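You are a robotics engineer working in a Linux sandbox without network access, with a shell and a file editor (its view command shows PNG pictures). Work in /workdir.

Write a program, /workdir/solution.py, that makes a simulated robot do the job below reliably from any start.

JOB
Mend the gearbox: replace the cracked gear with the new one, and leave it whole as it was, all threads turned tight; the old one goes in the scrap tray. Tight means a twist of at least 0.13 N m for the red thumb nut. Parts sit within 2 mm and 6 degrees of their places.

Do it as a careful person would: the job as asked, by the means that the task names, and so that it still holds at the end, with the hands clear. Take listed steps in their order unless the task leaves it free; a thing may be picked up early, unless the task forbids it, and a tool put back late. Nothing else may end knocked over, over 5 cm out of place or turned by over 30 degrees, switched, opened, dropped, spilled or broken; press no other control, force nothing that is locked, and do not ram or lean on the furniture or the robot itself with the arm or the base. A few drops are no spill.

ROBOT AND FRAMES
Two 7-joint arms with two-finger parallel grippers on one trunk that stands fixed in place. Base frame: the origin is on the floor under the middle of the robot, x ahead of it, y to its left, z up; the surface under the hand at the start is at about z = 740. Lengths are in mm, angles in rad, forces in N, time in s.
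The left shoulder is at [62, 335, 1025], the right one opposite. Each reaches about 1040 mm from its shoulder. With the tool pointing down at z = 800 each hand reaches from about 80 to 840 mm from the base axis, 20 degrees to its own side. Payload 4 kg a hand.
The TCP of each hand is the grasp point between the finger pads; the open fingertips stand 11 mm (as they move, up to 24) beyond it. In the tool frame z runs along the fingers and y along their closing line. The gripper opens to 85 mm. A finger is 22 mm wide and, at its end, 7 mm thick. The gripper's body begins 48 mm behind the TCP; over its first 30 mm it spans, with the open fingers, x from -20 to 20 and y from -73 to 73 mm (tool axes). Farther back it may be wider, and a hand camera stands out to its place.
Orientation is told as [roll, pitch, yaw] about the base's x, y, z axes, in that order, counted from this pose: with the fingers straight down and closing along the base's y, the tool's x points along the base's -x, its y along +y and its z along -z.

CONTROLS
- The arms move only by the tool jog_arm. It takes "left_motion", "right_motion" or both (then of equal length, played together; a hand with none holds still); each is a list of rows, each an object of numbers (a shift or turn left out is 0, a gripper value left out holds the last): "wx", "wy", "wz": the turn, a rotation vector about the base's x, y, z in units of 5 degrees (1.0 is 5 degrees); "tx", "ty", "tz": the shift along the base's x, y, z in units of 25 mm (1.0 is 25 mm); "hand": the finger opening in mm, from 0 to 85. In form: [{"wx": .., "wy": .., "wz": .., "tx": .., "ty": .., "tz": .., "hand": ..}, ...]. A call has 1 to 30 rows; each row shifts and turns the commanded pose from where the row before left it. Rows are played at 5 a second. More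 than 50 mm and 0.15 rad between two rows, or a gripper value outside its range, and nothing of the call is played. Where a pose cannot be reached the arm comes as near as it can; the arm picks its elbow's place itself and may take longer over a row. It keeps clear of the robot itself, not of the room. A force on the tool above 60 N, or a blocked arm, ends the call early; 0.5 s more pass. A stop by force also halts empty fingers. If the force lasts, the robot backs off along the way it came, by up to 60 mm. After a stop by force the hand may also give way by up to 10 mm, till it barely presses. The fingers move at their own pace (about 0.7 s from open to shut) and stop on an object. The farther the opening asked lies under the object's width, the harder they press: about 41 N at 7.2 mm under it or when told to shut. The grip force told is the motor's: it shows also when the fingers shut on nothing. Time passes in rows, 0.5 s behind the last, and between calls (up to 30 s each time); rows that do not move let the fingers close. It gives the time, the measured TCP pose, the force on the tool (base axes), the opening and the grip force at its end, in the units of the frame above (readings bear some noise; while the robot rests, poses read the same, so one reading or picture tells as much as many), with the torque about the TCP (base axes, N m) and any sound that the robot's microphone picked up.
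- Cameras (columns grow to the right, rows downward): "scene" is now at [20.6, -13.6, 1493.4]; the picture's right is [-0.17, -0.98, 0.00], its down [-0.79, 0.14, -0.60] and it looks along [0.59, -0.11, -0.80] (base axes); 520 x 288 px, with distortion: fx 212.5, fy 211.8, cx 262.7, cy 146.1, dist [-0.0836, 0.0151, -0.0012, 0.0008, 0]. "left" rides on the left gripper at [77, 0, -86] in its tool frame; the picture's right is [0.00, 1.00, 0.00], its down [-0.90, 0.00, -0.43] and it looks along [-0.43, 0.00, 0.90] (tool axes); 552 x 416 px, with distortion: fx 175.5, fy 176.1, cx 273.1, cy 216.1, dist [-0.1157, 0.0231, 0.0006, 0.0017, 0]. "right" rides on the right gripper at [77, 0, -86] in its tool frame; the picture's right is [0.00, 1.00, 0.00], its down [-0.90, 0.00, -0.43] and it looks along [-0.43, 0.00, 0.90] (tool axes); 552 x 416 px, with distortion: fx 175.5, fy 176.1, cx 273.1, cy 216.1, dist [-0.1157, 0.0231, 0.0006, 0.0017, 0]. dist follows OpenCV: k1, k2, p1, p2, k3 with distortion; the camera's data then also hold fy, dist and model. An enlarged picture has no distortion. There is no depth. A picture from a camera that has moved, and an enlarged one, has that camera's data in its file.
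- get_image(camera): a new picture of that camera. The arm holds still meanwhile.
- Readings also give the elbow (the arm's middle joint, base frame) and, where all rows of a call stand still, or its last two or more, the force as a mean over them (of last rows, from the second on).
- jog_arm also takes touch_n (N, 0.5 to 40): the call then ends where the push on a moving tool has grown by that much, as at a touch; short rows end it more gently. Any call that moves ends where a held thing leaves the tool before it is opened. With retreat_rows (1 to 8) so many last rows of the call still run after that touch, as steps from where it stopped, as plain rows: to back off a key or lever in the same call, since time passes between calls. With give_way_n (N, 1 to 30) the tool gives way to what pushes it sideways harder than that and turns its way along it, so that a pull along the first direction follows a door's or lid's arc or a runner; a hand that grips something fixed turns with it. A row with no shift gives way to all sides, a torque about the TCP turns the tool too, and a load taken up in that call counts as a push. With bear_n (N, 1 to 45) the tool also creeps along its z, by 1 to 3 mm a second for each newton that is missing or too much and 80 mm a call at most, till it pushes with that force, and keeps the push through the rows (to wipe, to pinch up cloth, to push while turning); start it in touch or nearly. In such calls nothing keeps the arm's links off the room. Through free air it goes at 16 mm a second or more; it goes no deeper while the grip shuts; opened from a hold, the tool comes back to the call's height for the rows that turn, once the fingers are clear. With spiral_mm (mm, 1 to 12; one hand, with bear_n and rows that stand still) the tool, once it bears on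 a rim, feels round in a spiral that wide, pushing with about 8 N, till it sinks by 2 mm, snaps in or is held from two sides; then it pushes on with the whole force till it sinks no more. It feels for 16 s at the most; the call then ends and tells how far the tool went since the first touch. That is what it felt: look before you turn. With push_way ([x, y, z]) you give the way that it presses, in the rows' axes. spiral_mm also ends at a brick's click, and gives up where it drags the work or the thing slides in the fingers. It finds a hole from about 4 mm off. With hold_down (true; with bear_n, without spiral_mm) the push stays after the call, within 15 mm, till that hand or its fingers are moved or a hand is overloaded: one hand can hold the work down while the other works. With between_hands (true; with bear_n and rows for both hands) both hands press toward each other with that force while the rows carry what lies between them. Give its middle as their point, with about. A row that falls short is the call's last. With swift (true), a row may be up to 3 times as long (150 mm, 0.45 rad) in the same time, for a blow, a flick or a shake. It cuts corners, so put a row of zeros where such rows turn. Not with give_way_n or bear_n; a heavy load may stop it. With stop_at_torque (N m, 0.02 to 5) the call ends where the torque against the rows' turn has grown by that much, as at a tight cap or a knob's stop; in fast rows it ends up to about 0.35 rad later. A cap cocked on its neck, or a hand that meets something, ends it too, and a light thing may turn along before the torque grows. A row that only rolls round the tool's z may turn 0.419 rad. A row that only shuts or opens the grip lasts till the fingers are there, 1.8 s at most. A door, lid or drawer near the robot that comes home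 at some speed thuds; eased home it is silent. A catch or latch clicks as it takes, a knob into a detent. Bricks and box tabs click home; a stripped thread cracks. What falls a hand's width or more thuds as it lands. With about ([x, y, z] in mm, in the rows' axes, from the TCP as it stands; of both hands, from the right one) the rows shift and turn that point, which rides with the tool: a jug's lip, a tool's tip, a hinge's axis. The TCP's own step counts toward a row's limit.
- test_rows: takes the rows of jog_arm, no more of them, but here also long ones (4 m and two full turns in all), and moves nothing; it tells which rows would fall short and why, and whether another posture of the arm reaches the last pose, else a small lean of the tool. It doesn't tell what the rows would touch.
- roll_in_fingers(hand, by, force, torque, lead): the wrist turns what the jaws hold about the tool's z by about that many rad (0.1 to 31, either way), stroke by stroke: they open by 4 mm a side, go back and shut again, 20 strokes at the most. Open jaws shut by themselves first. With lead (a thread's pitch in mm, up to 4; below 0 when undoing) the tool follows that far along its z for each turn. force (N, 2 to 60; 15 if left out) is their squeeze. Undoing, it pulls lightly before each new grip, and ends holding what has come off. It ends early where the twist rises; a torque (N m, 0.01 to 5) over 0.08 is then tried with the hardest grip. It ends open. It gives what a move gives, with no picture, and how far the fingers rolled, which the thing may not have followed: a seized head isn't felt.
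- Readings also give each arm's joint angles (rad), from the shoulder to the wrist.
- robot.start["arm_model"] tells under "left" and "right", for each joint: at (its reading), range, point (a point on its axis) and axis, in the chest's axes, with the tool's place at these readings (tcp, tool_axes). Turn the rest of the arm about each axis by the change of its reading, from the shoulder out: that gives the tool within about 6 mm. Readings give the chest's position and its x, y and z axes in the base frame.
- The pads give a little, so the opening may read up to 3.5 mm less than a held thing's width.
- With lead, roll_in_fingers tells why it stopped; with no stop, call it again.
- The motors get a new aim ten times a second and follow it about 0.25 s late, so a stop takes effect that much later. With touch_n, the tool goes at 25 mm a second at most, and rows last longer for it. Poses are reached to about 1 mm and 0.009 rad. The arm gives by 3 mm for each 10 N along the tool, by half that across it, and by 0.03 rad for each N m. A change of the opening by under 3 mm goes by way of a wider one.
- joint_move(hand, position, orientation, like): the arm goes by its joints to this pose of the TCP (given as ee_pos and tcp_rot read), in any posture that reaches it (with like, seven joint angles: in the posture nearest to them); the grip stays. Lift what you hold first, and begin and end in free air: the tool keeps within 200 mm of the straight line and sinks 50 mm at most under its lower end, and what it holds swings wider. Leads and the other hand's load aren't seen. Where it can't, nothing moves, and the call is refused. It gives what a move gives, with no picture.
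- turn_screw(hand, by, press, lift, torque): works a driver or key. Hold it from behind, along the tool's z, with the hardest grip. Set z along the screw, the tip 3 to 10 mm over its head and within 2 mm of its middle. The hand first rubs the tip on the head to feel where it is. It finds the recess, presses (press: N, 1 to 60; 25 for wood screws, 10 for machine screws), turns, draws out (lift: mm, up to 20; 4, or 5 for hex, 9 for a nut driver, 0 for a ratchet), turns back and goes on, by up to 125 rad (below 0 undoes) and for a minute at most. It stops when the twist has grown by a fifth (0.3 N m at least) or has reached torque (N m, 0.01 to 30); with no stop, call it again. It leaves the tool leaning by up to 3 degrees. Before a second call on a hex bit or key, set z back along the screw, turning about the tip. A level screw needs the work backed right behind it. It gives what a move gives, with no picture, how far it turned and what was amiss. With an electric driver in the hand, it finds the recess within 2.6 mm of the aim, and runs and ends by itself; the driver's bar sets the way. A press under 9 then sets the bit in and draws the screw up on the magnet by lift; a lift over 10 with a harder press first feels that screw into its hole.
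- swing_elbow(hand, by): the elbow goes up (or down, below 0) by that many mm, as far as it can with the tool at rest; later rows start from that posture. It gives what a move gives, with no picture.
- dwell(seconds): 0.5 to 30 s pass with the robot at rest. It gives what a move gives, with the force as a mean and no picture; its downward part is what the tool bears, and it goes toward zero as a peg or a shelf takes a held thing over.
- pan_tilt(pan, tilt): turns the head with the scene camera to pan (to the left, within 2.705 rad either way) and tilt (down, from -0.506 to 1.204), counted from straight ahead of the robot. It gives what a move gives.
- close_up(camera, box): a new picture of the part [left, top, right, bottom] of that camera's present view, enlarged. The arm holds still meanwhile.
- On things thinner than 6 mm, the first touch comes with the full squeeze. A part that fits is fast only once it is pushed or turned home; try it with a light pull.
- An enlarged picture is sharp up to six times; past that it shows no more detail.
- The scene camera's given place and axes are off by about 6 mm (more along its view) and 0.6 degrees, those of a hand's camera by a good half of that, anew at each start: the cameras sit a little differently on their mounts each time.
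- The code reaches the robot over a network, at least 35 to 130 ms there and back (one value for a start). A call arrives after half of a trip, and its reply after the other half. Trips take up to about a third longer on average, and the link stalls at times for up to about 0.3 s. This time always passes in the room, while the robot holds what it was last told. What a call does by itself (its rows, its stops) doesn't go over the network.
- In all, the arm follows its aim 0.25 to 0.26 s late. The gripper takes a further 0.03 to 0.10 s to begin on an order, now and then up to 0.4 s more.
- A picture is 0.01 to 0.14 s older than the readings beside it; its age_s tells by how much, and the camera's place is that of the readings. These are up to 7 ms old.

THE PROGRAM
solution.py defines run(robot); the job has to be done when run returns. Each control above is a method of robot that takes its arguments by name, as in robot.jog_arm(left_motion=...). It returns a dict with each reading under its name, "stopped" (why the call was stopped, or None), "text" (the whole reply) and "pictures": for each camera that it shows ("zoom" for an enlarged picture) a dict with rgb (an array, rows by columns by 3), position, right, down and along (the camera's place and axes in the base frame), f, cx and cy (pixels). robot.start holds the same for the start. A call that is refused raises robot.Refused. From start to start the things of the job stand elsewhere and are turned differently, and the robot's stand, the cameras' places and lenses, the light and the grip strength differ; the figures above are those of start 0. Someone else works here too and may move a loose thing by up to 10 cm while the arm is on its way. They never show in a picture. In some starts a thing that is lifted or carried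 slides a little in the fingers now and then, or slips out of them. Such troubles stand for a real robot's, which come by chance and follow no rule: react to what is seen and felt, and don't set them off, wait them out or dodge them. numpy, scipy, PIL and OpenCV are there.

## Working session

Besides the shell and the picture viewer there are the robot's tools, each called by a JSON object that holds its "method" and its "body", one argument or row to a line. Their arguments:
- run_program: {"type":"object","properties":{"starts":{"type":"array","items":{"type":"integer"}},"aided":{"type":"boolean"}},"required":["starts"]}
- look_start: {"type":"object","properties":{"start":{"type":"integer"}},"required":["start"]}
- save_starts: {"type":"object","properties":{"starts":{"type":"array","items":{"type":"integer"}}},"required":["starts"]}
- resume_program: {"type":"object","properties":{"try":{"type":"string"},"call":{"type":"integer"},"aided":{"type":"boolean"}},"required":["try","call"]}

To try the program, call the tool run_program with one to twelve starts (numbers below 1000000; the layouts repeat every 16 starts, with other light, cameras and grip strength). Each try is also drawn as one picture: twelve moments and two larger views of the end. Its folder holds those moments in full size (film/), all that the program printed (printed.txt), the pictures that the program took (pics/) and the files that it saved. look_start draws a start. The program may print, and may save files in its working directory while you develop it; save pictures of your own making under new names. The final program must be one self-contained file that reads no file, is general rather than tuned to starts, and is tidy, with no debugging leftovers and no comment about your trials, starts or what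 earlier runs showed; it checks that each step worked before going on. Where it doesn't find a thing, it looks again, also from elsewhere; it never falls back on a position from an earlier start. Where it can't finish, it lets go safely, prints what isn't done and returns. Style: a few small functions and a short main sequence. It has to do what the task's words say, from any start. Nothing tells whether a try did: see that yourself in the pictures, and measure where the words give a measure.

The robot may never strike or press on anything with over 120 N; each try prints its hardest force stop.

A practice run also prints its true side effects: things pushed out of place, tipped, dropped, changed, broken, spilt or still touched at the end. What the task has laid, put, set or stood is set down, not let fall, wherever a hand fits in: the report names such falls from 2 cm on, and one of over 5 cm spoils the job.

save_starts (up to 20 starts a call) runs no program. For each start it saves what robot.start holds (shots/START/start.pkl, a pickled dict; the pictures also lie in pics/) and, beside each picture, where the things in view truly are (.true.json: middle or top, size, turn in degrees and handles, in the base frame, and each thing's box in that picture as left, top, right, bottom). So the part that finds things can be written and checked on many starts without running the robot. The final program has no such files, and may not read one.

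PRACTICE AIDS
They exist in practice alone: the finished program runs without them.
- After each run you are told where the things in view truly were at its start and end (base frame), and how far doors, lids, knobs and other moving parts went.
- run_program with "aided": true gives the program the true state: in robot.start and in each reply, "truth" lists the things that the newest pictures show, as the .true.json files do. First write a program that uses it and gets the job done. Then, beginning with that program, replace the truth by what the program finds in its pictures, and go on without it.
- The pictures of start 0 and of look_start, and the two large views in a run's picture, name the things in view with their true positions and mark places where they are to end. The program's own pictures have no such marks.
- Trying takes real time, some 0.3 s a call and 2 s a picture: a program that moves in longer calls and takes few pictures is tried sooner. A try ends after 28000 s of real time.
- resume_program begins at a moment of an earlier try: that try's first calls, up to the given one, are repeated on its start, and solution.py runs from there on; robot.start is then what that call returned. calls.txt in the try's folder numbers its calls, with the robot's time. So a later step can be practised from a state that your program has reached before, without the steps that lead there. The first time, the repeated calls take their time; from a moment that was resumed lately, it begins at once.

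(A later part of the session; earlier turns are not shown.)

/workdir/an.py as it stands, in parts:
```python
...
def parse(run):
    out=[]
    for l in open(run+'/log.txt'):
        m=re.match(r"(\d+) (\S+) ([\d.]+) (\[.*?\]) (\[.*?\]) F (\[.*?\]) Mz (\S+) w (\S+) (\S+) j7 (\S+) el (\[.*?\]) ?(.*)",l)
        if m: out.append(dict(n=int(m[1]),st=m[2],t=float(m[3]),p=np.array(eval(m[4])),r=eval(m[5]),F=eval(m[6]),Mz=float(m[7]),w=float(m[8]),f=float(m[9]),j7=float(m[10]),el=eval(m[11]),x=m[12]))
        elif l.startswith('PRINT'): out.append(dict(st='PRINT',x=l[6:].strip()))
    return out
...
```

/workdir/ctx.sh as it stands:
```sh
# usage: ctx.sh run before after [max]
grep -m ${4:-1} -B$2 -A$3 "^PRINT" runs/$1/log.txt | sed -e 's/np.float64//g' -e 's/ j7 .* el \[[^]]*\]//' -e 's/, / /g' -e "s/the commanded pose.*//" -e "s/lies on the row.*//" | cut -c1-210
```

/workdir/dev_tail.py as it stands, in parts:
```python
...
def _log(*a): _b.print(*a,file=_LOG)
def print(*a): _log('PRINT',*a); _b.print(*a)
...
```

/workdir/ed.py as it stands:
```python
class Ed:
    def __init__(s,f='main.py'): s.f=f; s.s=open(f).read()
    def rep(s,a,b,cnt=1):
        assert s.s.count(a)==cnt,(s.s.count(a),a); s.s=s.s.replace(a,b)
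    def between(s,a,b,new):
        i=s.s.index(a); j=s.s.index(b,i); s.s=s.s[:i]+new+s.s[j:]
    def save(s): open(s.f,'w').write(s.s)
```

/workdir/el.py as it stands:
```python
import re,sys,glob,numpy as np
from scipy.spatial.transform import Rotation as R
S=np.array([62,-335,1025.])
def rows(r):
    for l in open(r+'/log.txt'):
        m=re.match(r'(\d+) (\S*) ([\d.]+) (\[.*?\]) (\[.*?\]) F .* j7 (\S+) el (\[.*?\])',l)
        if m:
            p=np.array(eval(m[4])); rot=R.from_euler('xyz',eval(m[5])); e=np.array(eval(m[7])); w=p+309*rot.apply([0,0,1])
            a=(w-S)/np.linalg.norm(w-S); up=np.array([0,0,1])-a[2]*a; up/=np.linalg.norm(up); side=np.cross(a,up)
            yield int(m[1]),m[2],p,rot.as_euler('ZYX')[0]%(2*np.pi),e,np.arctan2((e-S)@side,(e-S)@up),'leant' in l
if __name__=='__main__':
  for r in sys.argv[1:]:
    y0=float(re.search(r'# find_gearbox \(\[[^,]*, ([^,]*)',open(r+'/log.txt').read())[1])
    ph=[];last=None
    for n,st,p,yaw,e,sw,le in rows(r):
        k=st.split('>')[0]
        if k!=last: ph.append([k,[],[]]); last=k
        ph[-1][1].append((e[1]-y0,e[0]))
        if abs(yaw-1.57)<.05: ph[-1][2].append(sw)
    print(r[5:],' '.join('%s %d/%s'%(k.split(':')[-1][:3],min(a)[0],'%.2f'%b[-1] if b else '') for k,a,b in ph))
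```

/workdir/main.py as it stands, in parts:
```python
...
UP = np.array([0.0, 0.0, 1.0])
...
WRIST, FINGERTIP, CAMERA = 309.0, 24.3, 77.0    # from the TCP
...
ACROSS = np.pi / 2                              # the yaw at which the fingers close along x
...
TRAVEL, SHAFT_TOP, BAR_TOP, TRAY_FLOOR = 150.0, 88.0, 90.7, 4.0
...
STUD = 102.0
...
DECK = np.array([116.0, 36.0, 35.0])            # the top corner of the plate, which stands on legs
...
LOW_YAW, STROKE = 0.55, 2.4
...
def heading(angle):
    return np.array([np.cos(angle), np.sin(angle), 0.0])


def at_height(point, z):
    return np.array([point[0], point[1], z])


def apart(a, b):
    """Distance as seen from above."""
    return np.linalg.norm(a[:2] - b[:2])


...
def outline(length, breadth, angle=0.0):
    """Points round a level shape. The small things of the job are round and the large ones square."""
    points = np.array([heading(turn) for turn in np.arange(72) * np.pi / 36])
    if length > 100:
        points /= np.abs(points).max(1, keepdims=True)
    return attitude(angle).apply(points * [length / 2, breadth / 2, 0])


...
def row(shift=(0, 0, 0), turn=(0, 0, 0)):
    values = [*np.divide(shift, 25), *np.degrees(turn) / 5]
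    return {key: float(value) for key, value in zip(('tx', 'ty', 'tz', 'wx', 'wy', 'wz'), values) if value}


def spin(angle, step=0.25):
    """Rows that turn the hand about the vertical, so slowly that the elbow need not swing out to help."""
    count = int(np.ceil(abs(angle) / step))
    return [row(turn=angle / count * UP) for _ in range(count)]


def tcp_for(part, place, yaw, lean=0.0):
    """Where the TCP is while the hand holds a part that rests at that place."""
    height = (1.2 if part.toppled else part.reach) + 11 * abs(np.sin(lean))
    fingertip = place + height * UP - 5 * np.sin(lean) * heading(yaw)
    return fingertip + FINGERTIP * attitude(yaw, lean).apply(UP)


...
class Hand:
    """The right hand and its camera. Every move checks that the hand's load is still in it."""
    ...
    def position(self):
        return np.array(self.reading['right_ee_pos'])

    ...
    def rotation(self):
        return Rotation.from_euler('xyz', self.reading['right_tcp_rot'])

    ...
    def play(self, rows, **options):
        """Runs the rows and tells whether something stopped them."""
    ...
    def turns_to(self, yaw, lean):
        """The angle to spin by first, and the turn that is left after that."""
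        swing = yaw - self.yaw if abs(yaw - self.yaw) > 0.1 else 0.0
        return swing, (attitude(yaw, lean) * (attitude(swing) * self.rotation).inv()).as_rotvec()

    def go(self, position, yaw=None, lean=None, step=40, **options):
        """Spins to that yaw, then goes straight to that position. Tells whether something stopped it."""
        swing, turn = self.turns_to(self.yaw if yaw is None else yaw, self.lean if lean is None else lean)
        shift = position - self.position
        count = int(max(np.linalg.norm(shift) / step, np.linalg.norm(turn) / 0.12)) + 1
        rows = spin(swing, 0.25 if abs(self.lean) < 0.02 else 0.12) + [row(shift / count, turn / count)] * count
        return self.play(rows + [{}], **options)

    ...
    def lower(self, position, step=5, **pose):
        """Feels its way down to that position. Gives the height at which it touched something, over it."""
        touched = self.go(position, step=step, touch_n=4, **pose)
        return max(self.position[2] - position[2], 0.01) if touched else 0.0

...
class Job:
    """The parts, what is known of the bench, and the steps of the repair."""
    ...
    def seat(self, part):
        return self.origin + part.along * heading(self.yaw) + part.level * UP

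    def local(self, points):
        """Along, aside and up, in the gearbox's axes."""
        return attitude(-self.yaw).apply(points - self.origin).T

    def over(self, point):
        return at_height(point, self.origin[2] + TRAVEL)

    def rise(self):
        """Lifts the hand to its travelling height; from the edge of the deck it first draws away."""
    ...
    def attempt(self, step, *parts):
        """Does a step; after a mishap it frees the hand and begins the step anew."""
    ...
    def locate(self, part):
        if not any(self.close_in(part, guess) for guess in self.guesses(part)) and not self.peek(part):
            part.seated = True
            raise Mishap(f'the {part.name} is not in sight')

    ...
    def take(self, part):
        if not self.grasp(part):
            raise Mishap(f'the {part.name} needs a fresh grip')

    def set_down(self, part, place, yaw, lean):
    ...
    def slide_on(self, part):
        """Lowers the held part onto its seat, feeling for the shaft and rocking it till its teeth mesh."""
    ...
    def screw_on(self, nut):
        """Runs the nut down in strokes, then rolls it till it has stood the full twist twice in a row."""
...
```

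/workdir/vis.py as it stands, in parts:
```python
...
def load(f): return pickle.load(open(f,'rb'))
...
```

{"method": "run_program", "body": {
  "starts": [44,45,46,47]
}}

```text
start 44: the program ran to its end; ended at 1015 s after 433 calls; force stops 0; side effects: none; picture: runs/021_start44/film.png
truly, at the start (base frame, mm): white gear middle [584.0, -26.0, 799.0], turned -90.0 degrees; new gear middle [491.0, -319.0, 749.0], turned -99.0 degrees; green gear middle [584.0, -102.0, 808.0], turned -90.0 degrees; bridge bar middle [584.0, -60.0, 826.0], turned -90.0 degrees; red thumb nut middle [584.0, 42.0, 836.0], turned -90.0 degrees; red thumb nut middle [584.0, -162.0, 836.0], turned -90.0 degrees; cracked gear middle [584.0, -64.0, 794.0], turned -90.0 degrees; scrap tray top [442.0, -113.0, 744.0], turned 30.0 degrees; motor pinion middle [584.0, 12.0, 781.0], turned to 0.0 degrees (shut 0.0, open 360.0); black plug middle [550.0, 367.0, 745.0], turned -90.0 degrees; scrap tray middle [442.0, -113.0, 754.0], turned 30.0 degrees; black lead middle [441.0, 412.0, 743.0]; gearbox leaflet middle [819.0, -17.0, 873.0], turned -99.0 degrees; black plug middle [550.0, 457.0, 745.0], turned -90.0 degrees; motor stand middle [699.0, 447.0, 806.0], turned -90.0 degrees
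truly, at the end (base frame, mm): white gear middle [584.0, -26.0, 800.0], turned 2.0 degrees; new gear middle [584.0, -64.0, 794.0], turned -149.0 degrees; green gear middle [584.0, -102.0, 808.0], turned -74.0 degrees; bridge bar middle [584.0, -60.0, 826.0], turned -90.0 degrees; red thumb nut middle [584.0, 42.0, 836.0], turned -145.0 degrees; red thumb nut middle [584.0, -162.0, 836.0], turned -137.0 degrees; cracked gear middle [443.0, -112.0, 753.0], turned -90.0 degrees; scrap tray top [442.0, -113.0, 744.0], turned 30.0 degrees; scrap tray middle [442.0, -113.0, 754.0], turned 30.0 degrees; motor pinion middle [584.0, 12.0, 781.0], turned to -196.0 degrees (shut 0.0, open 360.0); black lead middle [441.0, 412.0, 743.0]; blue lead middle [442.0, 572.0, 743.0]; black plug middle [550.0, 457.0, 745.0], turned -90.0 degrees; black plug middle [550.0, 367.0, 745.0], turned -90.0 degrees; blue plug middle [550.0, 527.0, 745.0], turned -90.0 degrees
truly, parts that move: motor pinion turns from 0 (shut) to 360 (open) degrees: 0 at the start, -196 to 0 on the way, -196 at the end
The gearbox is mended and the cracked gear lies in the scrap tray.

start 45: the program ran to its end; ended at 1049 s after 439 calls; force stops 0; side effects: none; picture: runs/021_start45/film.png
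truly, at the start (base frame, mm): white gear middle [484.0, -26.0, 799.0], turned -90.0 degrees; new gear middle [324.0, -199.0, 749.0], turned 99.0 degrees; green gear middle [484.0, -102.0, 808.0], turned -90.0 degrees; bridge bar middle [484.0, -60.0, 826.0], turned -90.0 degrees; red thumb nut middle [484.0, 42.0, 836.0], turned -90.0 degrees; red thumb nut middle [484.0, -162.0, 836.0], turned -90.0 degrees; cracked gear middle [484.0, -64.0, 794.0], turned -90.0 degrees; scrap tray top [509.0, -295.0, 744.0], turned -94.0 degrees; motor pinion middle [484.0, 12.0, 781.0], turned to 0.0 degrees (shut 0.0, open 360.0); scrap tray middle [509.0, -295.0, 754.0], turned -94.0 degrees; black plug middle [450.0, 367.0, 745.0], turned -90.0 degrees; gearbox leaflet middle [745.0, -84.0, 873.0], turned -74.0 degrees; black lead middle [341.0, 412.0, 743.0]
truly, at the end (base frame, mm): white gear middle [484.0, -26.0, 799.0], turned 6.0 degrees; new gear middle [484.0, -64.0, 794.0], turned 57.0 degrees; green gear middle [484.0, -103.0, 808.0], turned -72.0 degrees; bridge bar middle [484.0, -60.0, 826.0], turned -90.0 degrees; red thumb nut middle [484.0, 42.0, 836.0], turned -140.0 degrees; red thumb nut middle [484.0, -162.0, 836.0], turned -137.0 degrees; cracked gear middle [509.0, -296.0, 753.0], turned -90.0 degrees; scrap tray top [509.0, -295.0, 744.0], turned -94.0 degrees; motor pinion middle [484.0, 12.0, 781.0], turned to -203.5 degrees (shut 0.0, open 360.0); black lead middle [341.0, 412.0, 743.0]; black plug middle [450.0, 457.0, 745.0], turned -90.0 degrees; black plug middle [450.0, 367.0, 745.0], turned -90.0 degrees; gearbox leaflet middle [745.0, -84.0, 873.0], turned -74.0 degrees; scrap tray middle [509.0, -295.0, 754.0], turned -94.0 degrees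; blue plug middle [450.0, 527.0, 745.0], turned -90.0 degrees; motor stand middle [599.0, 447.0, 806.0], turned -90.0 degrees
truly, parts that move: motor pinion turns from 0 (shut) to 360 (open) degrees: 0 at the start, -203.5 to 0 on the way, -203.5 at the end
The gearbox is mended and the cracked gear lies in the scrap tray.

start 46: the program ran to its end; ended at 740 s after 412 calls; force stops 0; side effects: drive cracked on the floor; picture: runs/021_start46/film.png
truly, at the start (base frame, mm): white gear middle [434.0, -26.0, 799.0], turned -90.0 degrees; new gear middle [313.0, -371.0, 749.0], turned -142.0 degrees; green gear middle [434.0, -102.0, 808.0], turned -90.0 degrees; bridge bar middle [434.0, -60.0, 826.0], turned -90.0 degrees; red thumb nut middle [434.0, 42.0, 836.0], turned -90.0 degrees; red thumb nut middle [434.0, -162.0, 836.0], turned -90.0 degrees; cracked gear middle [434.0, -64.0, 794.0], turned -90.0 degrees; scrap tray top [336.0, -154.0, 744.0], turned -99.0 degrees; motor pinion middle [434.0, 12.0, 781.0], turned to 0.0 degrees (shut 0.0, open 360.0); gearbox leaflet middle [710.0, -76.0, 873.0], turned -76.0 degrees; black plug middle [400.0, 367.0, 745.0], turned -90.0 degrees; scrap tray middle [336.0, -154.0, 754.0], turned -99.0 degrees
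truly, at the end (base frame, mm): white gear middle [434.0, -26.0, 799.0], turned -90.0 degrees; new gear middle [313.0, -371.0, 749.0], turned -142.0 degrees; green gear middle [274.0, 120.0, 753.0], turned -90.0 degrees; bridge bar middle [345.0, 60.0, 744.0], turned -90.0 degrees; red thumb nut middle [294.0, 45.0, 746.0], turned -158.0 degrees; red thumb nut middle [295.0, -45.0, 746.0], turned -158.0 degrees; cracked gear middle [188.0, -242.0, 9.0], turned -159.0 degrees; scrap tray top [336.0, -154.0, 744.0], turned -99.0 degrees; motor pinion middle [434.0, 12.0, 781.0], turned to 0.0 degrees (shut 0.0, open 360.0); scrap tray middle [336.0, -154.0, 754.0], turned -99.0 degrees; gearbox leaflet middle [713.0, -75.0, 873.0], turned -77.0 degrees; black plug middle [400.0, 457.0, 745.0], turned -90.0 degrees; motor stand middle [549.0, 447.0, 806.0], turned -90.0 degrees; black plug middle [400.0, 367.0, 745.0], turned -90.0 degrees; black lead middle [291.0, 412.0, 743.0]; blue plug middle [400.0, 527.0, 745.0], turned -90.0 degrees
truly, parts that move: motor pinion turns from 0 (shut) to 360 (open) degrees: 0 at the start, 0 to 0 on the way, 0 at the end
the thumb nut slipped out of the fingers
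the fingers missed the thumb nut
the cracked gear slipped out of the fingers
the fingers missed the cracked gear
the cracked gear is not in sight
the fingers missed the cracked gear
the cracked gear is not in sight
the fingers missed the cracked gear
the cracked gear is not in sight
the fingers missed the cracked gear
the cracked gear is not in sight
the fingers missed the cracked gear
Stopped: the fingers missed the cracked gear. Not done:
  scrap cracked gear
  put on new gear
  put on green gear
  put on sleeve
  put on bar
  put on thumb nut
  put on thumb nut

start 47: the program ran to its end; ended at 1087 s after 468 calls; force stops 0; side effects: none; picture: runs/021_start47/film.png
truly, at the start (base frame, mm): white gear middle [484.0, -26.0, 799.0], turned -90.0 degrees; new gear middle [323.0, -130.0, 749.0], turned 141.0 degrees; green gear middle [484.0, -102.0, 808.0], turned -90.0 degrees; bridge bar middle [484.0, -60.0, 826.0], turned -90.0 degrees; red thumb nut middle [484.0, 42.0, 836.0], turned -90.0 degrees; red thumb nut middle [484.0, -162.0, 836.0], turned -90.0 degrees; cracked gear middle [484.0, -64.0, 794.0], turned -90.0 degrees; scrap tray top [509.0, -295.0, 744.0], turned -94.0 degrees; motor pinion middle [484.0, 12.0, 781.0], turned to 0.0 degrees (shut 0.0, open 360.0); scrap tray middle [509.0, -295.0, 754.0], turned -94.0 degrees; gearbox leaflet middle [694.0, 21.0, 873.0], turned -106.0 degrees; black plug middle [450.0, 367.0, 745.0], turned -90.0 degrees
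truly, at the end (base frame, mm): white gear middle [484.0, -26.0, 800.0], turned -97.0 degrees; new gear middle [484.0, -64.0, 794.0], turned 136.0 degrees; green gear middle [484.0, -103.0, 808.0], turned -53.0 degrees; bridge bar middle [484.0, -60.0, 826.0], turned -90.0 degrees; red thumb nut middle [484.0, 42.0, 836.0], turned -131.0 degrees; red thumb nut middle [484.0, -162.0, 836.0], turned -135.0 degrees; cracked gear middle [509.0, -295.0, 753.0], turned -89.0 degrees; scrap tray top [509.0, -295.0, 744.0], turned -94.0 degrees; motor pinion middle [484.0, 12.0, 781.0], turned to 12.0 degrees (shut 0.0, open 360.0); gearbox leaflet middle [694.0, 21.0, 873.0], turned -106.0 degrees; black lead middle [341.0, 412.0, 743.0]; black plug middle [450.0, 457.0, 745.0], turned -90.0 degrees; black plug middle [450.0, 367.0, 745.0], turned -90.0 degrees; scrap tray middle [509.0, -295.0, 754.0], turned -94.0 degrees; blue plug middle [450.0, 527.0, 745.0], turned -90.0 degrees; motor stand middle [599.0, 447.0, 806.0], turned -90.0 degrees
truly, parts that move: motor pinion turns from 0 (shut) to 360 (open) degrees: 0 at the start, 0 to 12 on the way, 12 at the end
the green gear slipped out of the fingers
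the bar slipped out of the fingers
The gearbox is mended and the cracked gear lies in the scrap tray.
```

```bash
cd /workdir && sh ctx.sh 021_start46 6 7 3; echo ======; sh ctx.sh 021_start47 3 2 2; grep -c "leant on" runs/021*/log.txt; python3 el.py runs/021*; ls runs/021_start46 | head -40 | tr '\n' ' '
```

```text
90 take_off:thumb>grasp>unscrew>tug>go 183.5 [435.7 -162.1 875.0] [-0.005 0.004 2.943] F [-0.4 0.0 1.0] Mz 0.0 w 18.0 49.7 
91 take_off:thumb>grasp>rise>go 184.6 [435.5 -162.3 890.5] [0.003 0.002 2.943] F [-0.2 0.4 -0.2] Mz -0.03 w 18.0 49.2 
92 TEST every row is in reach
  # choose ('thumb nut' [15.0 140.0 0.0] [1.57 0.0] 'crowd' (0.0))
93 take_off:thumb>park>set_down>go 188.0 [295.1 -43.8 891.1] [0.003 -0.001 1.575] F [0.1 0.6 0.4] Mz 0.01 w 18.0 50.3 
94 take_off:thumb>park>set_down>lower>go 193.4 [294.1 -43.8 777.0] [-0.005 0.002 1.565] F [0.3 -0.4 -0.5] Mz -0.01 w 3.1 2.0 
PRINT the thumb nut slipped out of the fingers
95 free_hand>grip 194.8 [294.1 -43.8 777.0] [-0.005 0.002 1.565] F [0.14 0.23 -0.07] Mz -0.02 w 25.9 0.0 
96 free_hand>rise>go 197.2 [293.0 -44.9 890.9] [0.002 -0.003 1.566] F [0.6 -0.5 -0.4] Mz 0.01 w 25.9 0.1 
97 take_off:thumb>grasp>grip 198.6 [293.1 -44.9 890.5] [0.002 -0.003 1.566] F [-0.15 0.11 0.02] Mz 0.0 w 32.9 0.1 
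98 take_off:thumb>grasp>go 200.3 [434.8 -162.5 891.4] [-0.003 0.0 1.574] F [-0.5 -0.6 -0.2] Mz 0.0 w 32.9 0.0 
99 take_off:thumb>grasp>lower>go 201.3 [435.0 -161.0 892.6] [-0.003 0.0 1.576] F [-0.2 1.0 -0.1] Mz -0.01 w 32.9 0.0 
100 take_off:thumb>grasp>lower>go 203.7 [436.2 -161.7 856.5] [0.005 0.004 1.571] F [-0.1 0.3 0.1] Mz 0.01 w 32.9 0.1 
101 take_off:thumb>grasp>settle>go 204.7 [434.0 -161.8 857.8] [0.002 -0.005 1.571] F [-0.4 -0.4 -0.1] Mz 0.03 w 32.9 0.1 
102 take_off:thumb>grasp>settle 205.7 [434.9 -162.3 857.7] [0.002 -0.003 1.569] F [-0.2 -0.6 0.7] Mz -0.02 w 32.9 0.1 
103 take_off:thumb>grasp>settle 206.6 [435.3 -161.4 856.6] [0.002 -0.003 1.571] F [0.2 0.8 -0.3] Mz -0.02 w 32.9 0.1 
104 take_off:thumb>grasp>settle 207.6 [434.0 -162.1 857.7] [0.002 -0.003 1.571] F [0.4 -0.1 0.1] Mz -0.03 w 32.9 0.2 
105 take_off:thumb>grasp>settle 208.6 [433.9 -161.9 856.8] [0.002 -0.003 1.569] F [-0.1 0.2 -0.8] Mz -0.02 w 32.9 0.0 
106 take_off:thumb>grasp>grip 210.2 [434.1 -161.9 856.9] [0.0 -0.003 1.569] F [0.23 0.09 0.18] Mz 0.0 w 4.4 50.0 
PRINT the fingers missed the thumb nut
107 free_hand>grip 211.7 [434.1 -161.9 856.9] [0.0 -0.003 1.569] F [-0.02 -0.22 -0.13] Mz -0.02 w 25.9 0.2 
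108 free_hand>rise>go 213.1 [434.6 -161.3 889.2] [0.0 -0.003 1.571] F [-0.3 -1.0 0.5] Mz -0.01 w 25.9 0.1 
109 take_off:thumb>grasp>locate>g>close_in>sight>go 215.1 [294.0 34.2 888.9] [0.0 -0.003 1.571] F [0.6 -0.6 -0.3] Mz -0.01 w 25.9 0.1 
110 PIC 015_take_off_thumb-grasp-locate-g-close_in-sight-look.pkl [219 75 324 187]
  # close_in ('thumb nut' True [295.7 -43.1 740.4] (3.142) False)
111 TEST every row is in reach
  # choose ('thumb nut' [17.0 139.0 0.0] [1.57 0.0] 'crowd' (0.0))
--
240 scrap:cracked>locate>g>close_in>sight>go 493.1 [337.3 -78.0 888.7] [0.0 -0.003 1.569] F [-1.0 0.7 -0.3] Mz 0.0 w 27.9 50.1 
241 PIC 016_scrap_cracked-locate-g-close_in-sight-look.pkl [171 11 371 226]
  # close_in ('scrap tray' True [337.1 -154.3 740.4] (2.992) False)
242 TEST every row is in reach
  # choose ('cracked gear' [-94.0 98.0 4.0] [1.57 0.0] 'crowd' (0.0))
243 scrap:cracked>set_down>go 495.4 [337.6 -155.0 890.6] [0.0 -0.009 1.573] F [0.4 0.4 0.1] Mz -0.02 w 0.0 33.1 ['stopped in row 3 (right hand): the held thing left the tool; 
PRINT the cracked gear slipped out of the fingers
244 free_hand>grip 497.0 [337.6 -154.9 890.7] [0.0 -0.009 1.573] F [-0.11 -0.05 -0.3] Mz 0.0 w 25.8 0.0 ['heard: thud']
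245 scrap:cracked>take>grasp>grip 498.3 [337.6 -154.9 890.7] [0.0 -0.009 1.573] F [0.08 -0.05 0.18] Mz -0.01 w 40.8 0.0 
246 scrap:cracked>take>grasp>go 499.9 [433.8 -63.5 890.5] [0.003 0.0 1.571] F [0.6 0.0 -0.3] Mz 0.0 w 40.8 0.1 
247 scrap:cracked>take>grasp>lower>go 502.3 [436.4 -65.2 853.1] [-0.003 0.004 1.571] F [0.3 -0.7 -0.5] Mz 0.02 w 40.8 0.1 
248 scrap:cracked>take>grasp>lower>go 504.5 [434.0 -64.0 818.8] [0.005 0.0 1.571] F [1.1 0.4 0.0] Mz 0.03 w 40.8 0.0 
249 scrap:cracked>take>grasp>settle>go 505.4 [434.5 -63.8 819.3] [-0.009 -0.005 1.571] F [0.2 -0.1 0.0] Mz 0.0 w 40.8 0.1 
250 scrap:cracked>take>grasp>settle 506.4 [434.5 -64.0 819.0] [-0.007 -0.005 1.571] F [-0.3 1.1 -1.4] Mz 0.0 w 40.8 0.1 
======
266 put_on:green>take>grasp>settle 557.8 [394.2 165.9 774.2] [0.005 -0.001 1.501] F [-0.6 -0.6 0.2] Mz -0.02 w 34.5 0.1 
267 put_on:green>take>grasp>grip 559.7 [394.3 165.9 774.6] [0.004 -0.001 1.501] F [-0.06 0.13 0.59] Mz 0.0 w 20.0 49.7 
268 put_on:green>take>grasp>rise>go 562.6 [393.5 165.0 889.7] [-0.005 0.0 1.501] F [-0.7 -0.5 0.3] Mz -0.01 w 0.0 40.5 ['stopped in row 9 (right hand): the held thing left the tool; 
PRINT the green gear slipped out of the fingers
269 free_hand>grip 564.1 [393.5 165.0 889.8] [-0.005 0.0 1.501] F [-0.14 0.03 0.19] Mz 0.02 w 26.1 0.0 
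270 put_on:green>take>grasp>locate>g>close_in>sight>go 565.4 [394.8 242.2 889.7] [0.002 -0.002 1.571] F [0.5 0.2 -0.6] Mz 0.0 w 26.1 0.1 
--
319 put_on:bar>take>grasp>settle 652.7 [394.9 -196.1 765.6] [-0.002 0.0 1.569] F [0.2 -0.1 -0.1] Mz -0.03 w 37.7 0.0 
320 put_on:bar>take>grasp>grip 654.3 [394.9 -196.1 765.7] [-0.002 0.0 1.56] F [-0.13 -0.13 0.23] Mz 0.0 w 24.0 50.2 
321 put_on:bar>take>grasp>rise>go 656.3 [395.1 -195.3 840.5] [-0.004 -0.002 1.56] F [-0.4 -0.3 2.0] Mz 0.02 w 0.2 40.1 ['stopped in row 7 (right hand): the held thing left the tool; 
PRINT the bar slipped out of the fingers
322 free_hand>grip 658.0 [395.2 -195.8 840.1] [-0.002 0.0 1.56] F [0.04 -0.05 -0.05] Mz -0.02 w 26.1 0.1 
323 free_hand>rise>go 659.6 [394.5 -196.7 891.1] [-0.002 0.0 1.56] F [0.0 0.2 0.3] Mz -0.01 w 26.1 0.0 
runs/021_start44/log.txt:0
runs/021_start45/log.txt:0
runs/021_start46/log.txt:0
runs/021_start47/log.txt:0
021_start44 tak -347/0.01 g -267/-0.34 thu -211/-0.21 bar -91/-0.27 sle -92/-0.23 gre -110/-0.26 cra -132/-0.21 new -209/-0.28 gre -116/-0.27 sle -85/-0.30 bar -86/-0.28 thu -210/-0.18 go -183/-0.06
021_start45 tak -359/-0.00 g -262/-0.31 thu -190/-0.21 bar -96/-0.21 sle -124/-0.18 gre -124/-0.26 cra -199/-0.23 new -206/-0.25 gre -125/-0.24 sle -121/-0.25 bar -93/-0.25 thu -190/-0.17 go -166/-0.13
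021_start46 tak -256/-0.00 g -262/-0.36 thu -184/-0.19 fre -122/-0.20 thu -142/-0.23 fre -140/-0.23 thu -124/-0.20 bar -100/-0.22 sle -104/-0.18 gre -119/-0.23 cra -179/-0.13 fre -179/-0.13 cra -179/-0.23 fre -103/-0.23 cra -261/-0.25 fre -94/-0.25 cra -95/-0.30 fre -85/-0.30 cra -263/-0.34 fre -77/-0.34 cra -77/-0.42 fre -60/-0.42 cra -259/-0.40 fre -63/-0.40 cra -63/-0.47 fre -49/-0.47 cra -263/-0.49 fre -51/-0.48 cra -51/-0.55 fre -32/-0.54 go -89/-0.52
021_start47 tak -257/0.00 g -261/-0.34 thu -194/-0.20 bar -182/-0.14 sle -182/-0.19 gre -118/-0.28 cra -203/-0.21 new -173/-0.23 gre 13/-0.30 fre 13/ gre -116/-0.22 sle -94/-0.24 bar -178/-0.18 fre -175/-0.17 bar -176/-0.26 thu -192/-0.12 go -172/-0.10
001_g-find_gearbox-survey.pkl 002_g-find_gearbox-survey.pkl 003_g-find_gearbox-survey.pkl 004_g-find_gearbox-calibrate-look.pkl 005_g-find_gearbox-calibrate-look.pkl 006_g-find_gearbox-calibrate-look.pkl 007_g-find_gearbox-calibrate-look.pkl 008_g-find_gearbox-calibrate-look.pkl 009_g-find_gearbox-calibrate-look.pkl 010_g-find_gearbox-calibrate-look.pkl 011_g-find_gearbox-calibrate-look.pkl 012_g-find_gearbox-calibrate-look.pkl 013_g-find_gearbox-nut_top-look.pkl 014_g-find_gearbox-nut_top-look.pkl 015_take_off_thumb-grasp-locate-g-close_in-sight-look.pkl 016_scrap_cracked-locate-g-close_in-sight-look.pkl 017_scrap_cracked-take-grasp-locate-g-close_in-sight-look.pkl 018_scrap_cracked-take-grasp-locate-guesses-survey.pkl 019_scrap_cracked-take-grasp-locate-guesses-survey.pkl 020_scrap_cracked-take-grasp-locate-guesses-survey.pkl 021_scrap_cracked-take-grasp-locate-g-close_in-sight-look.pkl 022_scrap_cracked-take-grasp-locate-g-close_in-sight-look.pkl 023_scrap_cracked-take-grasp-locate-guesses-survey.pkl 024_scrap_cracked-take-grasp-locate-guesses-survey.pkl 025_scrap_cracked-take-grasp-locate-guesses-survey.pkl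 026_scrap_cracked-take-grasp-locate-guesses-survey.pkl 027_scrap_cracked-take-grasp-locate-g-close_in-sight-look.pkl 028_scrap_cracked-take-grasp-locate-g-close_in-sight-look.pkl 029_scrap_cracked-take-grasp-locate-g-close_in-sight-look.pkl 030_scrap_cracked-take-grasp-locate-g-peek-look.pkl 031_scrap_cracked-take-grasp-locate-g-peek-look.pkl 032_scrap_cracked-take-grasp-locate-g-close_in-sight-look.pkl 033_scrap_cracked-take-grasp-locate-guesses-survey.pkl 034_scrap_cracked-take-grasp-locate-guesses-survey.pkl 035_scrap_cracked-take-grasp-locate-guesses-survey.pkl 036_scrap_cracked-take-grasp-locate-g-close_in-sight-look.pkl 037_scrap_cracked-take-grasp-locate-guesses-survey.pkl 038_scrap_cracked-take-grasp-locate-guesses-survey.pkl 039_scrap_cracked-take-grasp-locate-guesses-survey.pkl 040_scrap_cracked-take-grasp-locate-guesses-survey.pkl 
```

View /workdir/runs/021_start46/film.png

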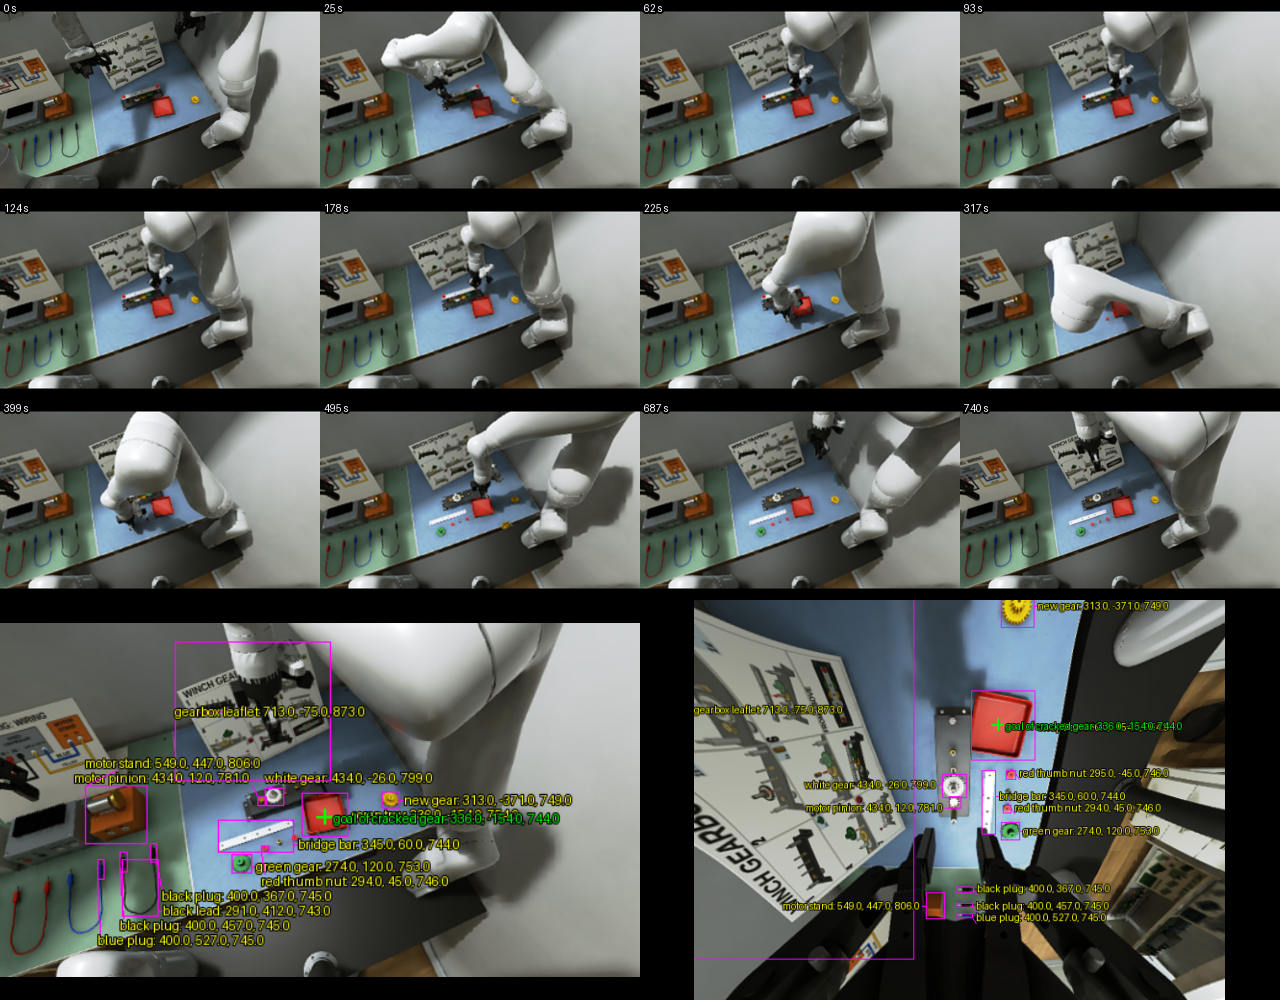

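```bash
cd /workdir && python3 - <<'E'
from an import parse
import glob,numpy as np
for run in sorted(glob.glob('runs/012*')+glob.glob('runs/016*')+glob.glob('runs/021*')):
    L=parse(run); out=[]
    for a,b in zip(L,L[1:]):
        if b['st']=='PRINT' and 'slipped' in b['x'] and 'p' in a: out.append('%s z%d'%('>'.join(a['st'].split('>')[:1]+a['st'].split('>')[-2:-1]),a['p'][2]-740))
    print(run[5:],out)
L=parse('runs/021_start46')
for a in L:
    if 'p' in a and a['n']>243 and (np.linalg.norm(a['F'])>2.5 or a['p'][0]>500): print(a['n'],a['st'][-40:],a['p'],a['F'],a['x'][:60])
E
```

```text
012_start16 []
012_start20 []
012_start22 []
012_start27 []
016_start32 []
016_start33 []
016_start34 ['take_off:sleeve>lower z40']
016_start35 ['take_off:thumb>lower z60']
016_start36 []
016_start37 []
016_start38 []
016_start39 ['take_off:sleeve>rise z150']
016_start40 []
016_start41 []
016_start42 []
016_start43 ['put_on:sleeve>put_on:sleeve z150']
021_start44 []
021_start45 []
021_start46 ['take_off:thumb>lower z37', 'scrap:cracked>set_down z150']
021_start47 ['put_on:green>rise z149', 'put_on:bar>rise z100']
266 cked>take>grasp>locate>guesses>survey>go [ 540.3  -98.  1094.1] [-0.8, -0.8, 0.3] 
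272 cked>take>grasp>locate>guesses>survey>go [ 520.3 -299.2 1089.3] [0.0, 0.0, 0.5] 
276 ed>take>grasp>locate>g>close_in>sight>go [618.1 117.1 892.2] [-1.6, -1.2, 2.4] ['right hand out of reach, approached as far as the arm can:
278 ed>take>grasp>locate>g>close_in>sight>go [618.3 118.5 890.8] [-0.4, -0.7, 0.0] ['right hand out of reach, approached as far as the arm can:
307 cked>take>grasp>locate>guesses>survey>go [ 539.8 -101.7 1089.6] [0.8, 0.0, -0.3] 
313 cked>take>grasp>locate>guesses>survey>go [ 520.9 -299.1 1086. ] [0.3, 0.3, -0.4] 
317 ed>take>grasp>locate>g>close_in>sight>go [619.  114.4 890.2] [0.1, -0.3, 0.3] ['right hand out of reach, approached as far as the arm can:
319 ed>take>grasp>locate>g>close_in>sight>go [618.8 116.9 890. ] [-0.9, -0.6, 1.1] ['right hand out of reach, approached as far as the arm can:
332 scrap:cracked>take>grasp>grip [434.  -64.4 819.2] [-1.95, -0.37, 1.63] 
345 cked>take>grasp>locate>guesses>survey>go [ 537.9 -102.1 1089.6] [0.1, 0.1, -0.3] 
351 cked>take>grasp>locate>guesses>survey>go [ 519.3 -300.1 1090.6] [-0.2, -0.5, 0.3] 
355 ed>take>grasp>locate>g>close_in>sight>go [618.  115.8 888.7] [-1.1, -0.2, -0.3] ['right hand out of reach, approached as far as the arm can:
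357 ed>take>grasp>locate>g>close_in>sight>go [618.8 117.3 889.3] [-0.5, -1.2, 2.3] ['right hand out of reach, approached as far as the arm can:
383 cked>take>grasp>locate>guesses>survey>go [ 540.2  -96.9 1089.3] [-0.4, 0.3, 0.8] 
389 cked>take>grasp>locate>guesses>survey>go [ 520.8 -301.7 1087.8] [0.5, -0.6, -0.2] 
393 ed>take>grasp>locate>g>close_in>sight>go [619.7 118.  890.5] [-0.2, 0.4, -0.6] ['right hand out of reach, approached as far as the arm can:
395 ed>take>grasp>locate>g>close_in>sight>go [619.9 120.  890.3] [-0.8, 0.3, 2.0] ['right hand out of reach, approached as far as the arm can:
```

```bash
cd /workdir && cp main.py main_v3.py && python3 - <<'E'
from ed import Ed
e=Ed()
e.rep("""TRAVEL, SHAFT_TOP, BAR_TOP, TRAY_FLOOR = 150.0, 88.0, 90.7, 4.0
""","""SHAFT_TOP, BAR_TOP, TRAY_FLOOR = 88.0, 90.7, 4.0
TRAVEL = 150.0                                  # of the empty hand
OVER_GEARBOX, OVER_PARTS = 114.0, 42.0          # of a carried part
""")
e.rep("""    def can_go(self, positions, yaw, lean):""","""    def follow(self, positions, yaw):
        \"\"\"Spins to that yaw, then goes through those positions.\"\"\"
        rows = spin(self.turns_to(yaw, 0.0)[0])
        for shift in np.diff([self.position, *positions], axis=0):
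            count = int(np.linalg.norm(shift) / 45) + 1
            rows += [row(shift / count)] * count
        self.play(rows + [{}])

    def can_go(self, positions, yaw, lean):""")
e.rep("""        self.taken = self.walls = None          # where the mat is not free, and what stands tall around it
""","""        self.taken = self.backdrop = None       # where the mat is not free, and where tall things stand on it
        self.walls = None                       # the near sides of these
""")
e.between("    def rise(self):","    def attempt(","""    def rise(self, level=TRAVEL):
        \"\"\"Lifts the hand to that height over the bench; from the edge of the deck it first draws away.\"\"\"
        hand = self.hand
        along, aside, height = self.local(hand.position - FINGERTIP * hand.rotation.apply(UP))
        overlap = DECK[1] + max(hand.load.breadth / 2 + 4 if hand.load else 0, 16) - abs(aside)
        if overlap > 0 and height < DECK[2] - 5 and abs(along) < DECK[0]:
            away = np.sign(aside) * overlap * heading(self.yaw + ACROSS)
            hand.go(hand.position + away + 2 * UP, step=5, touch_n=4)
        if hand.position[2] < self.origin[2] + level - 3:
            hand.go(at_height(hand.position, self.origin[2] + level), step=15)
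        if abs(hand.lean) > 0.1 and not hand.load:
            hand.go(hand.position, lean=0.0)

    def carry(self, part, goal, yaw, lean=0.0):
        \"\"\"Takes the held part to over the goal, as low as it can go, so that it would not fall far.\"\"\"
        def level(point):
            along, aside, _ = self.local(point + outline(part.length, part.breadth, yaw))
            gap = np.hypot(np.maximum(np.abs(along) - STUD, 0), aside).min()
            return np.interp(gap, [38, 75], [OVER_GEARBOX, OVER_PARTS]) + part.reach + FINGERTIP

        hand = self.hand
        if max(abs(lean), abs(hand.lean), abs(yaw - hand.yaw) * (part is self.bar)) > 0.1:
            self.rise()
            hand.go(self.over(goal), yaw, lean)
        else:
            self.rise(level(hand.position))
            path = np.linspace(hand.position, goal, int(apart(hand.position, goal) / 20) + 2)[1:]
            hand.follow([at_height(point, self.origin[2] + level(point)) for point in path], yaw)

""")
e.rep("""        feet = points[taken & (border > 0) & ((aside < -52) | (along < -390))][::2]
        self.taken = cKDTree(points[taken])
        self.walls = np.vstack([feet + height * UP for height in (30, 120, 220)])
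""","""        tall = taken & ((aside < -52) | (along < -390))
        self.taken, self.backdrop = cKDTree(points[taken]), cKDTree(points[tall])
        self.walls = np.vstack([points[tall & (border > 0)][::2] + height * UP for height in (30, 120, 220)])
""")
e.rep("""        for _ in range(4):
            on_deck =""","""        for _ in range(4):
            if self.backdrop.query(at_height(guess + CAMERA * heading(ACROSS), self.origin[2]))[0] < 40:
                return False
            on_deck =""")
e.rep("""        \"\"\"Takes the part from its seat or from wherever it lies, and lifts it. Tells whether the grip is square.\"\"\"""",
"""        \"\"\"Grips the part on its seat or wherever it lies. Tells whether the grip is square.\"\"\"""")
e.rep("""(part.toppled and lean < -0.33)
        self.rise()
""","""(part.toppled and lean < -0.33)
""")
e.rep("""        hand.go(self.over(tcp), yaw, lean)
        short = hand.lower(tcp + 12 * UP, yaw=yaw, lean=lean)
        if short:
""","""        self.carry(part, tcp, yaw, lean)
        if hand.lower(tcp + 12 * UP, yaw=yaw, lean=lean):
""")
e.rep("""        self.rise()
        yaws = np.arange(0.6, 3, 0.3) if self.tilt and part is not self.bar else [self.yaw]
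""","""        yaws = [self.yaw] if part is self.bar else np.arange(0.6, 3, 0.3) if self.tilt else [self.hand.yaw]
""")
e.rep("""        self.take(gear)
        self.locate(self.tray)
        self.set_down(""","""        self.locate(self.tray)
        self.take(gear)
        self.set_down(""")
e.rep("""        self.hand.go(self.over(self.seat(part)), self.yaw, 0.0)
        if part in self.nuts:
            self.screw_on(part)
        else:
            self.slide_on(part)
""","""        if part in self.nuts:
            self.screw_on(part)
        else:
            self.slide_on(part)
""")
e.rep("""        rock = 0.015 if part is self.bar else 0.3
""","""        rock = 0.015 if part is self.bar else 0.3
        self.carry(part, tcp, self.yaw)
""")
e.rep("""        hand, tcp = self.hand, tcp_for(nut, self.seat(nut), self.yaw)
        for _ in range(3):
""","""        hand, tcp = self.hand, tcp_for(nut, self.seat(nut), self.yaw)
        self.carry(nut, tcp, LOW_YAW + STROKE)
        for _ in range(3):
""")
e.save()
E
python3 -c "import main"; cat exp_deck_tail.py | head -60
```

```text
import builtins as _b, pickle as _pk
_L=open('log.txt','w',buffering=1)
def P(*a): _b.print(*a,file=_L)
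_n=[0]
def save(h,tag,r):
    _n[0]+=1
    _pk.dump(dict(pic=list(r['pictures'].values())[0],truth=r.get('truth'),mount=h.mount,origin=J.origin,yaw=J.yaw,r={a:v for a,v in h.reading.items() if a not in('pictures','truth','arm_model')}),open('%03d_%s.pkl'%(_n[0],tag),'wb'))
def st(h,tag):
    r=h.reading; P(tag,r['t'],r['right_ee_pos'],np.round([h.yaw,h.lean],2),r['right_joint angles'],r['right_elbow'],r['stopped'])
def run(robot):
    global J
    J=job=Job(robot); h=job.hand
    _pk.dump(robot.start['arm_model'],open('arm.pkl','wb'))
    take_up_posture(h); job.attempt(job.find_gearbox)
    P(job.origin,job.yaw)
    # camera on the robot's side of the gearbox, low down, looking under the deck
    for yaw in (1.0,0.6,0.3,0.0):
        h.go(job.over(job.origin+[-110,0,0]),yaw,0); st(h,'yaw')
    h.lower(job.origin+[-110,0,45],step=10); st(h,'low')
    save(h,'low',robot.get_image(camera='right'))
    save(h,'lowz',robot.close_up(camera='right',box=[100,130,450,400]))
    job.rise()
    for yaw in (1.0,1.57,2.2):
        h.go(job.over(job.origin+[-150,0,0]),yaw,0); st(h,'yaw')
    h.go(job.over(job.origin+[-150,0,0]),1.57,0)
    h.lower(job.origin+[-130,0,40],step=10); st(h,'low')
    save(h,'side',robot.get_image(camera='right'))
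    save(h,'sidez',robot.close_up(camera='right',box=[0,0,250,400]))
    job.rise()
    for yaw in (2.4,2.8,3.14):
        h.go(job.over(job.origin+[-80,0,0]),yaw,0); st(h,'yaw')
    for lean in (.3,.6,.8,1.0):
        h.go(job.over(job.origin+[-80,0,0]),3.14,lean); st(h,'lean')
    save(h,'lean',robot.get_image(camera='right'))
    h.go(job.over(job.origin+[-80,0,0]),3.14,0)
    h.go(job.over(job.origin+[-80,0,0]),1.57,0)
```

```bash
cd /workdir && cat > inj_tail.py <<'E'

# ---- fault injection (development only)
import random as _rd
_ARM={'on':None}
_attempt=Job.attempt
def _att(s,step,*parts):
    if parts:
        _rd.seed(str((s.origin.round(3).tolist(),step.__name__,parts[0].name,parts[0].along)))
        _ARM['on']=_rd.choice(['rise']*2+['follow']*6+['lower']*2) if _rd.random()<_P.get(parts[0].name,1) else None
        if step.__name__=='put_on' and _ARM['on']=='lower': _ARM['on']='follow'
    return _attempt(s,step,*parts)
_att.__name__='attempt'; Job.attempt=_att
_P={}
_play=Hand.play
def play(s,rows,**o):
    f=_sys._getframe(1); st=[]
    while f: st.append(f.f_code.co_name); f=f.f_back
    if s.load and _ARM['on'] in st and ('carry' in st or 'set_down' in st):
        k=_rd.randrange(max(len(rows)-1,1)); _ARM['on']=None
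        rows=[dict(r) for r in rows[:k+3]][:28]; k=min(k,len(rows)-1); rows[k]['hand']=s.reading['right_grip_width']+5
        rows+=[{},{'hand':0.0}]
        _log('INJECT',s.load.name,st[:3],k,len(rows))
    return _play(s,rows,**o)
Hand.play=play
def print(*a): _log('PRINT',*a)
E
cat main.py dev_tail.py inj_tail.py > solution.py; python3 -c "import solution"; rm -f log.txt
```

```text
(no output)
```

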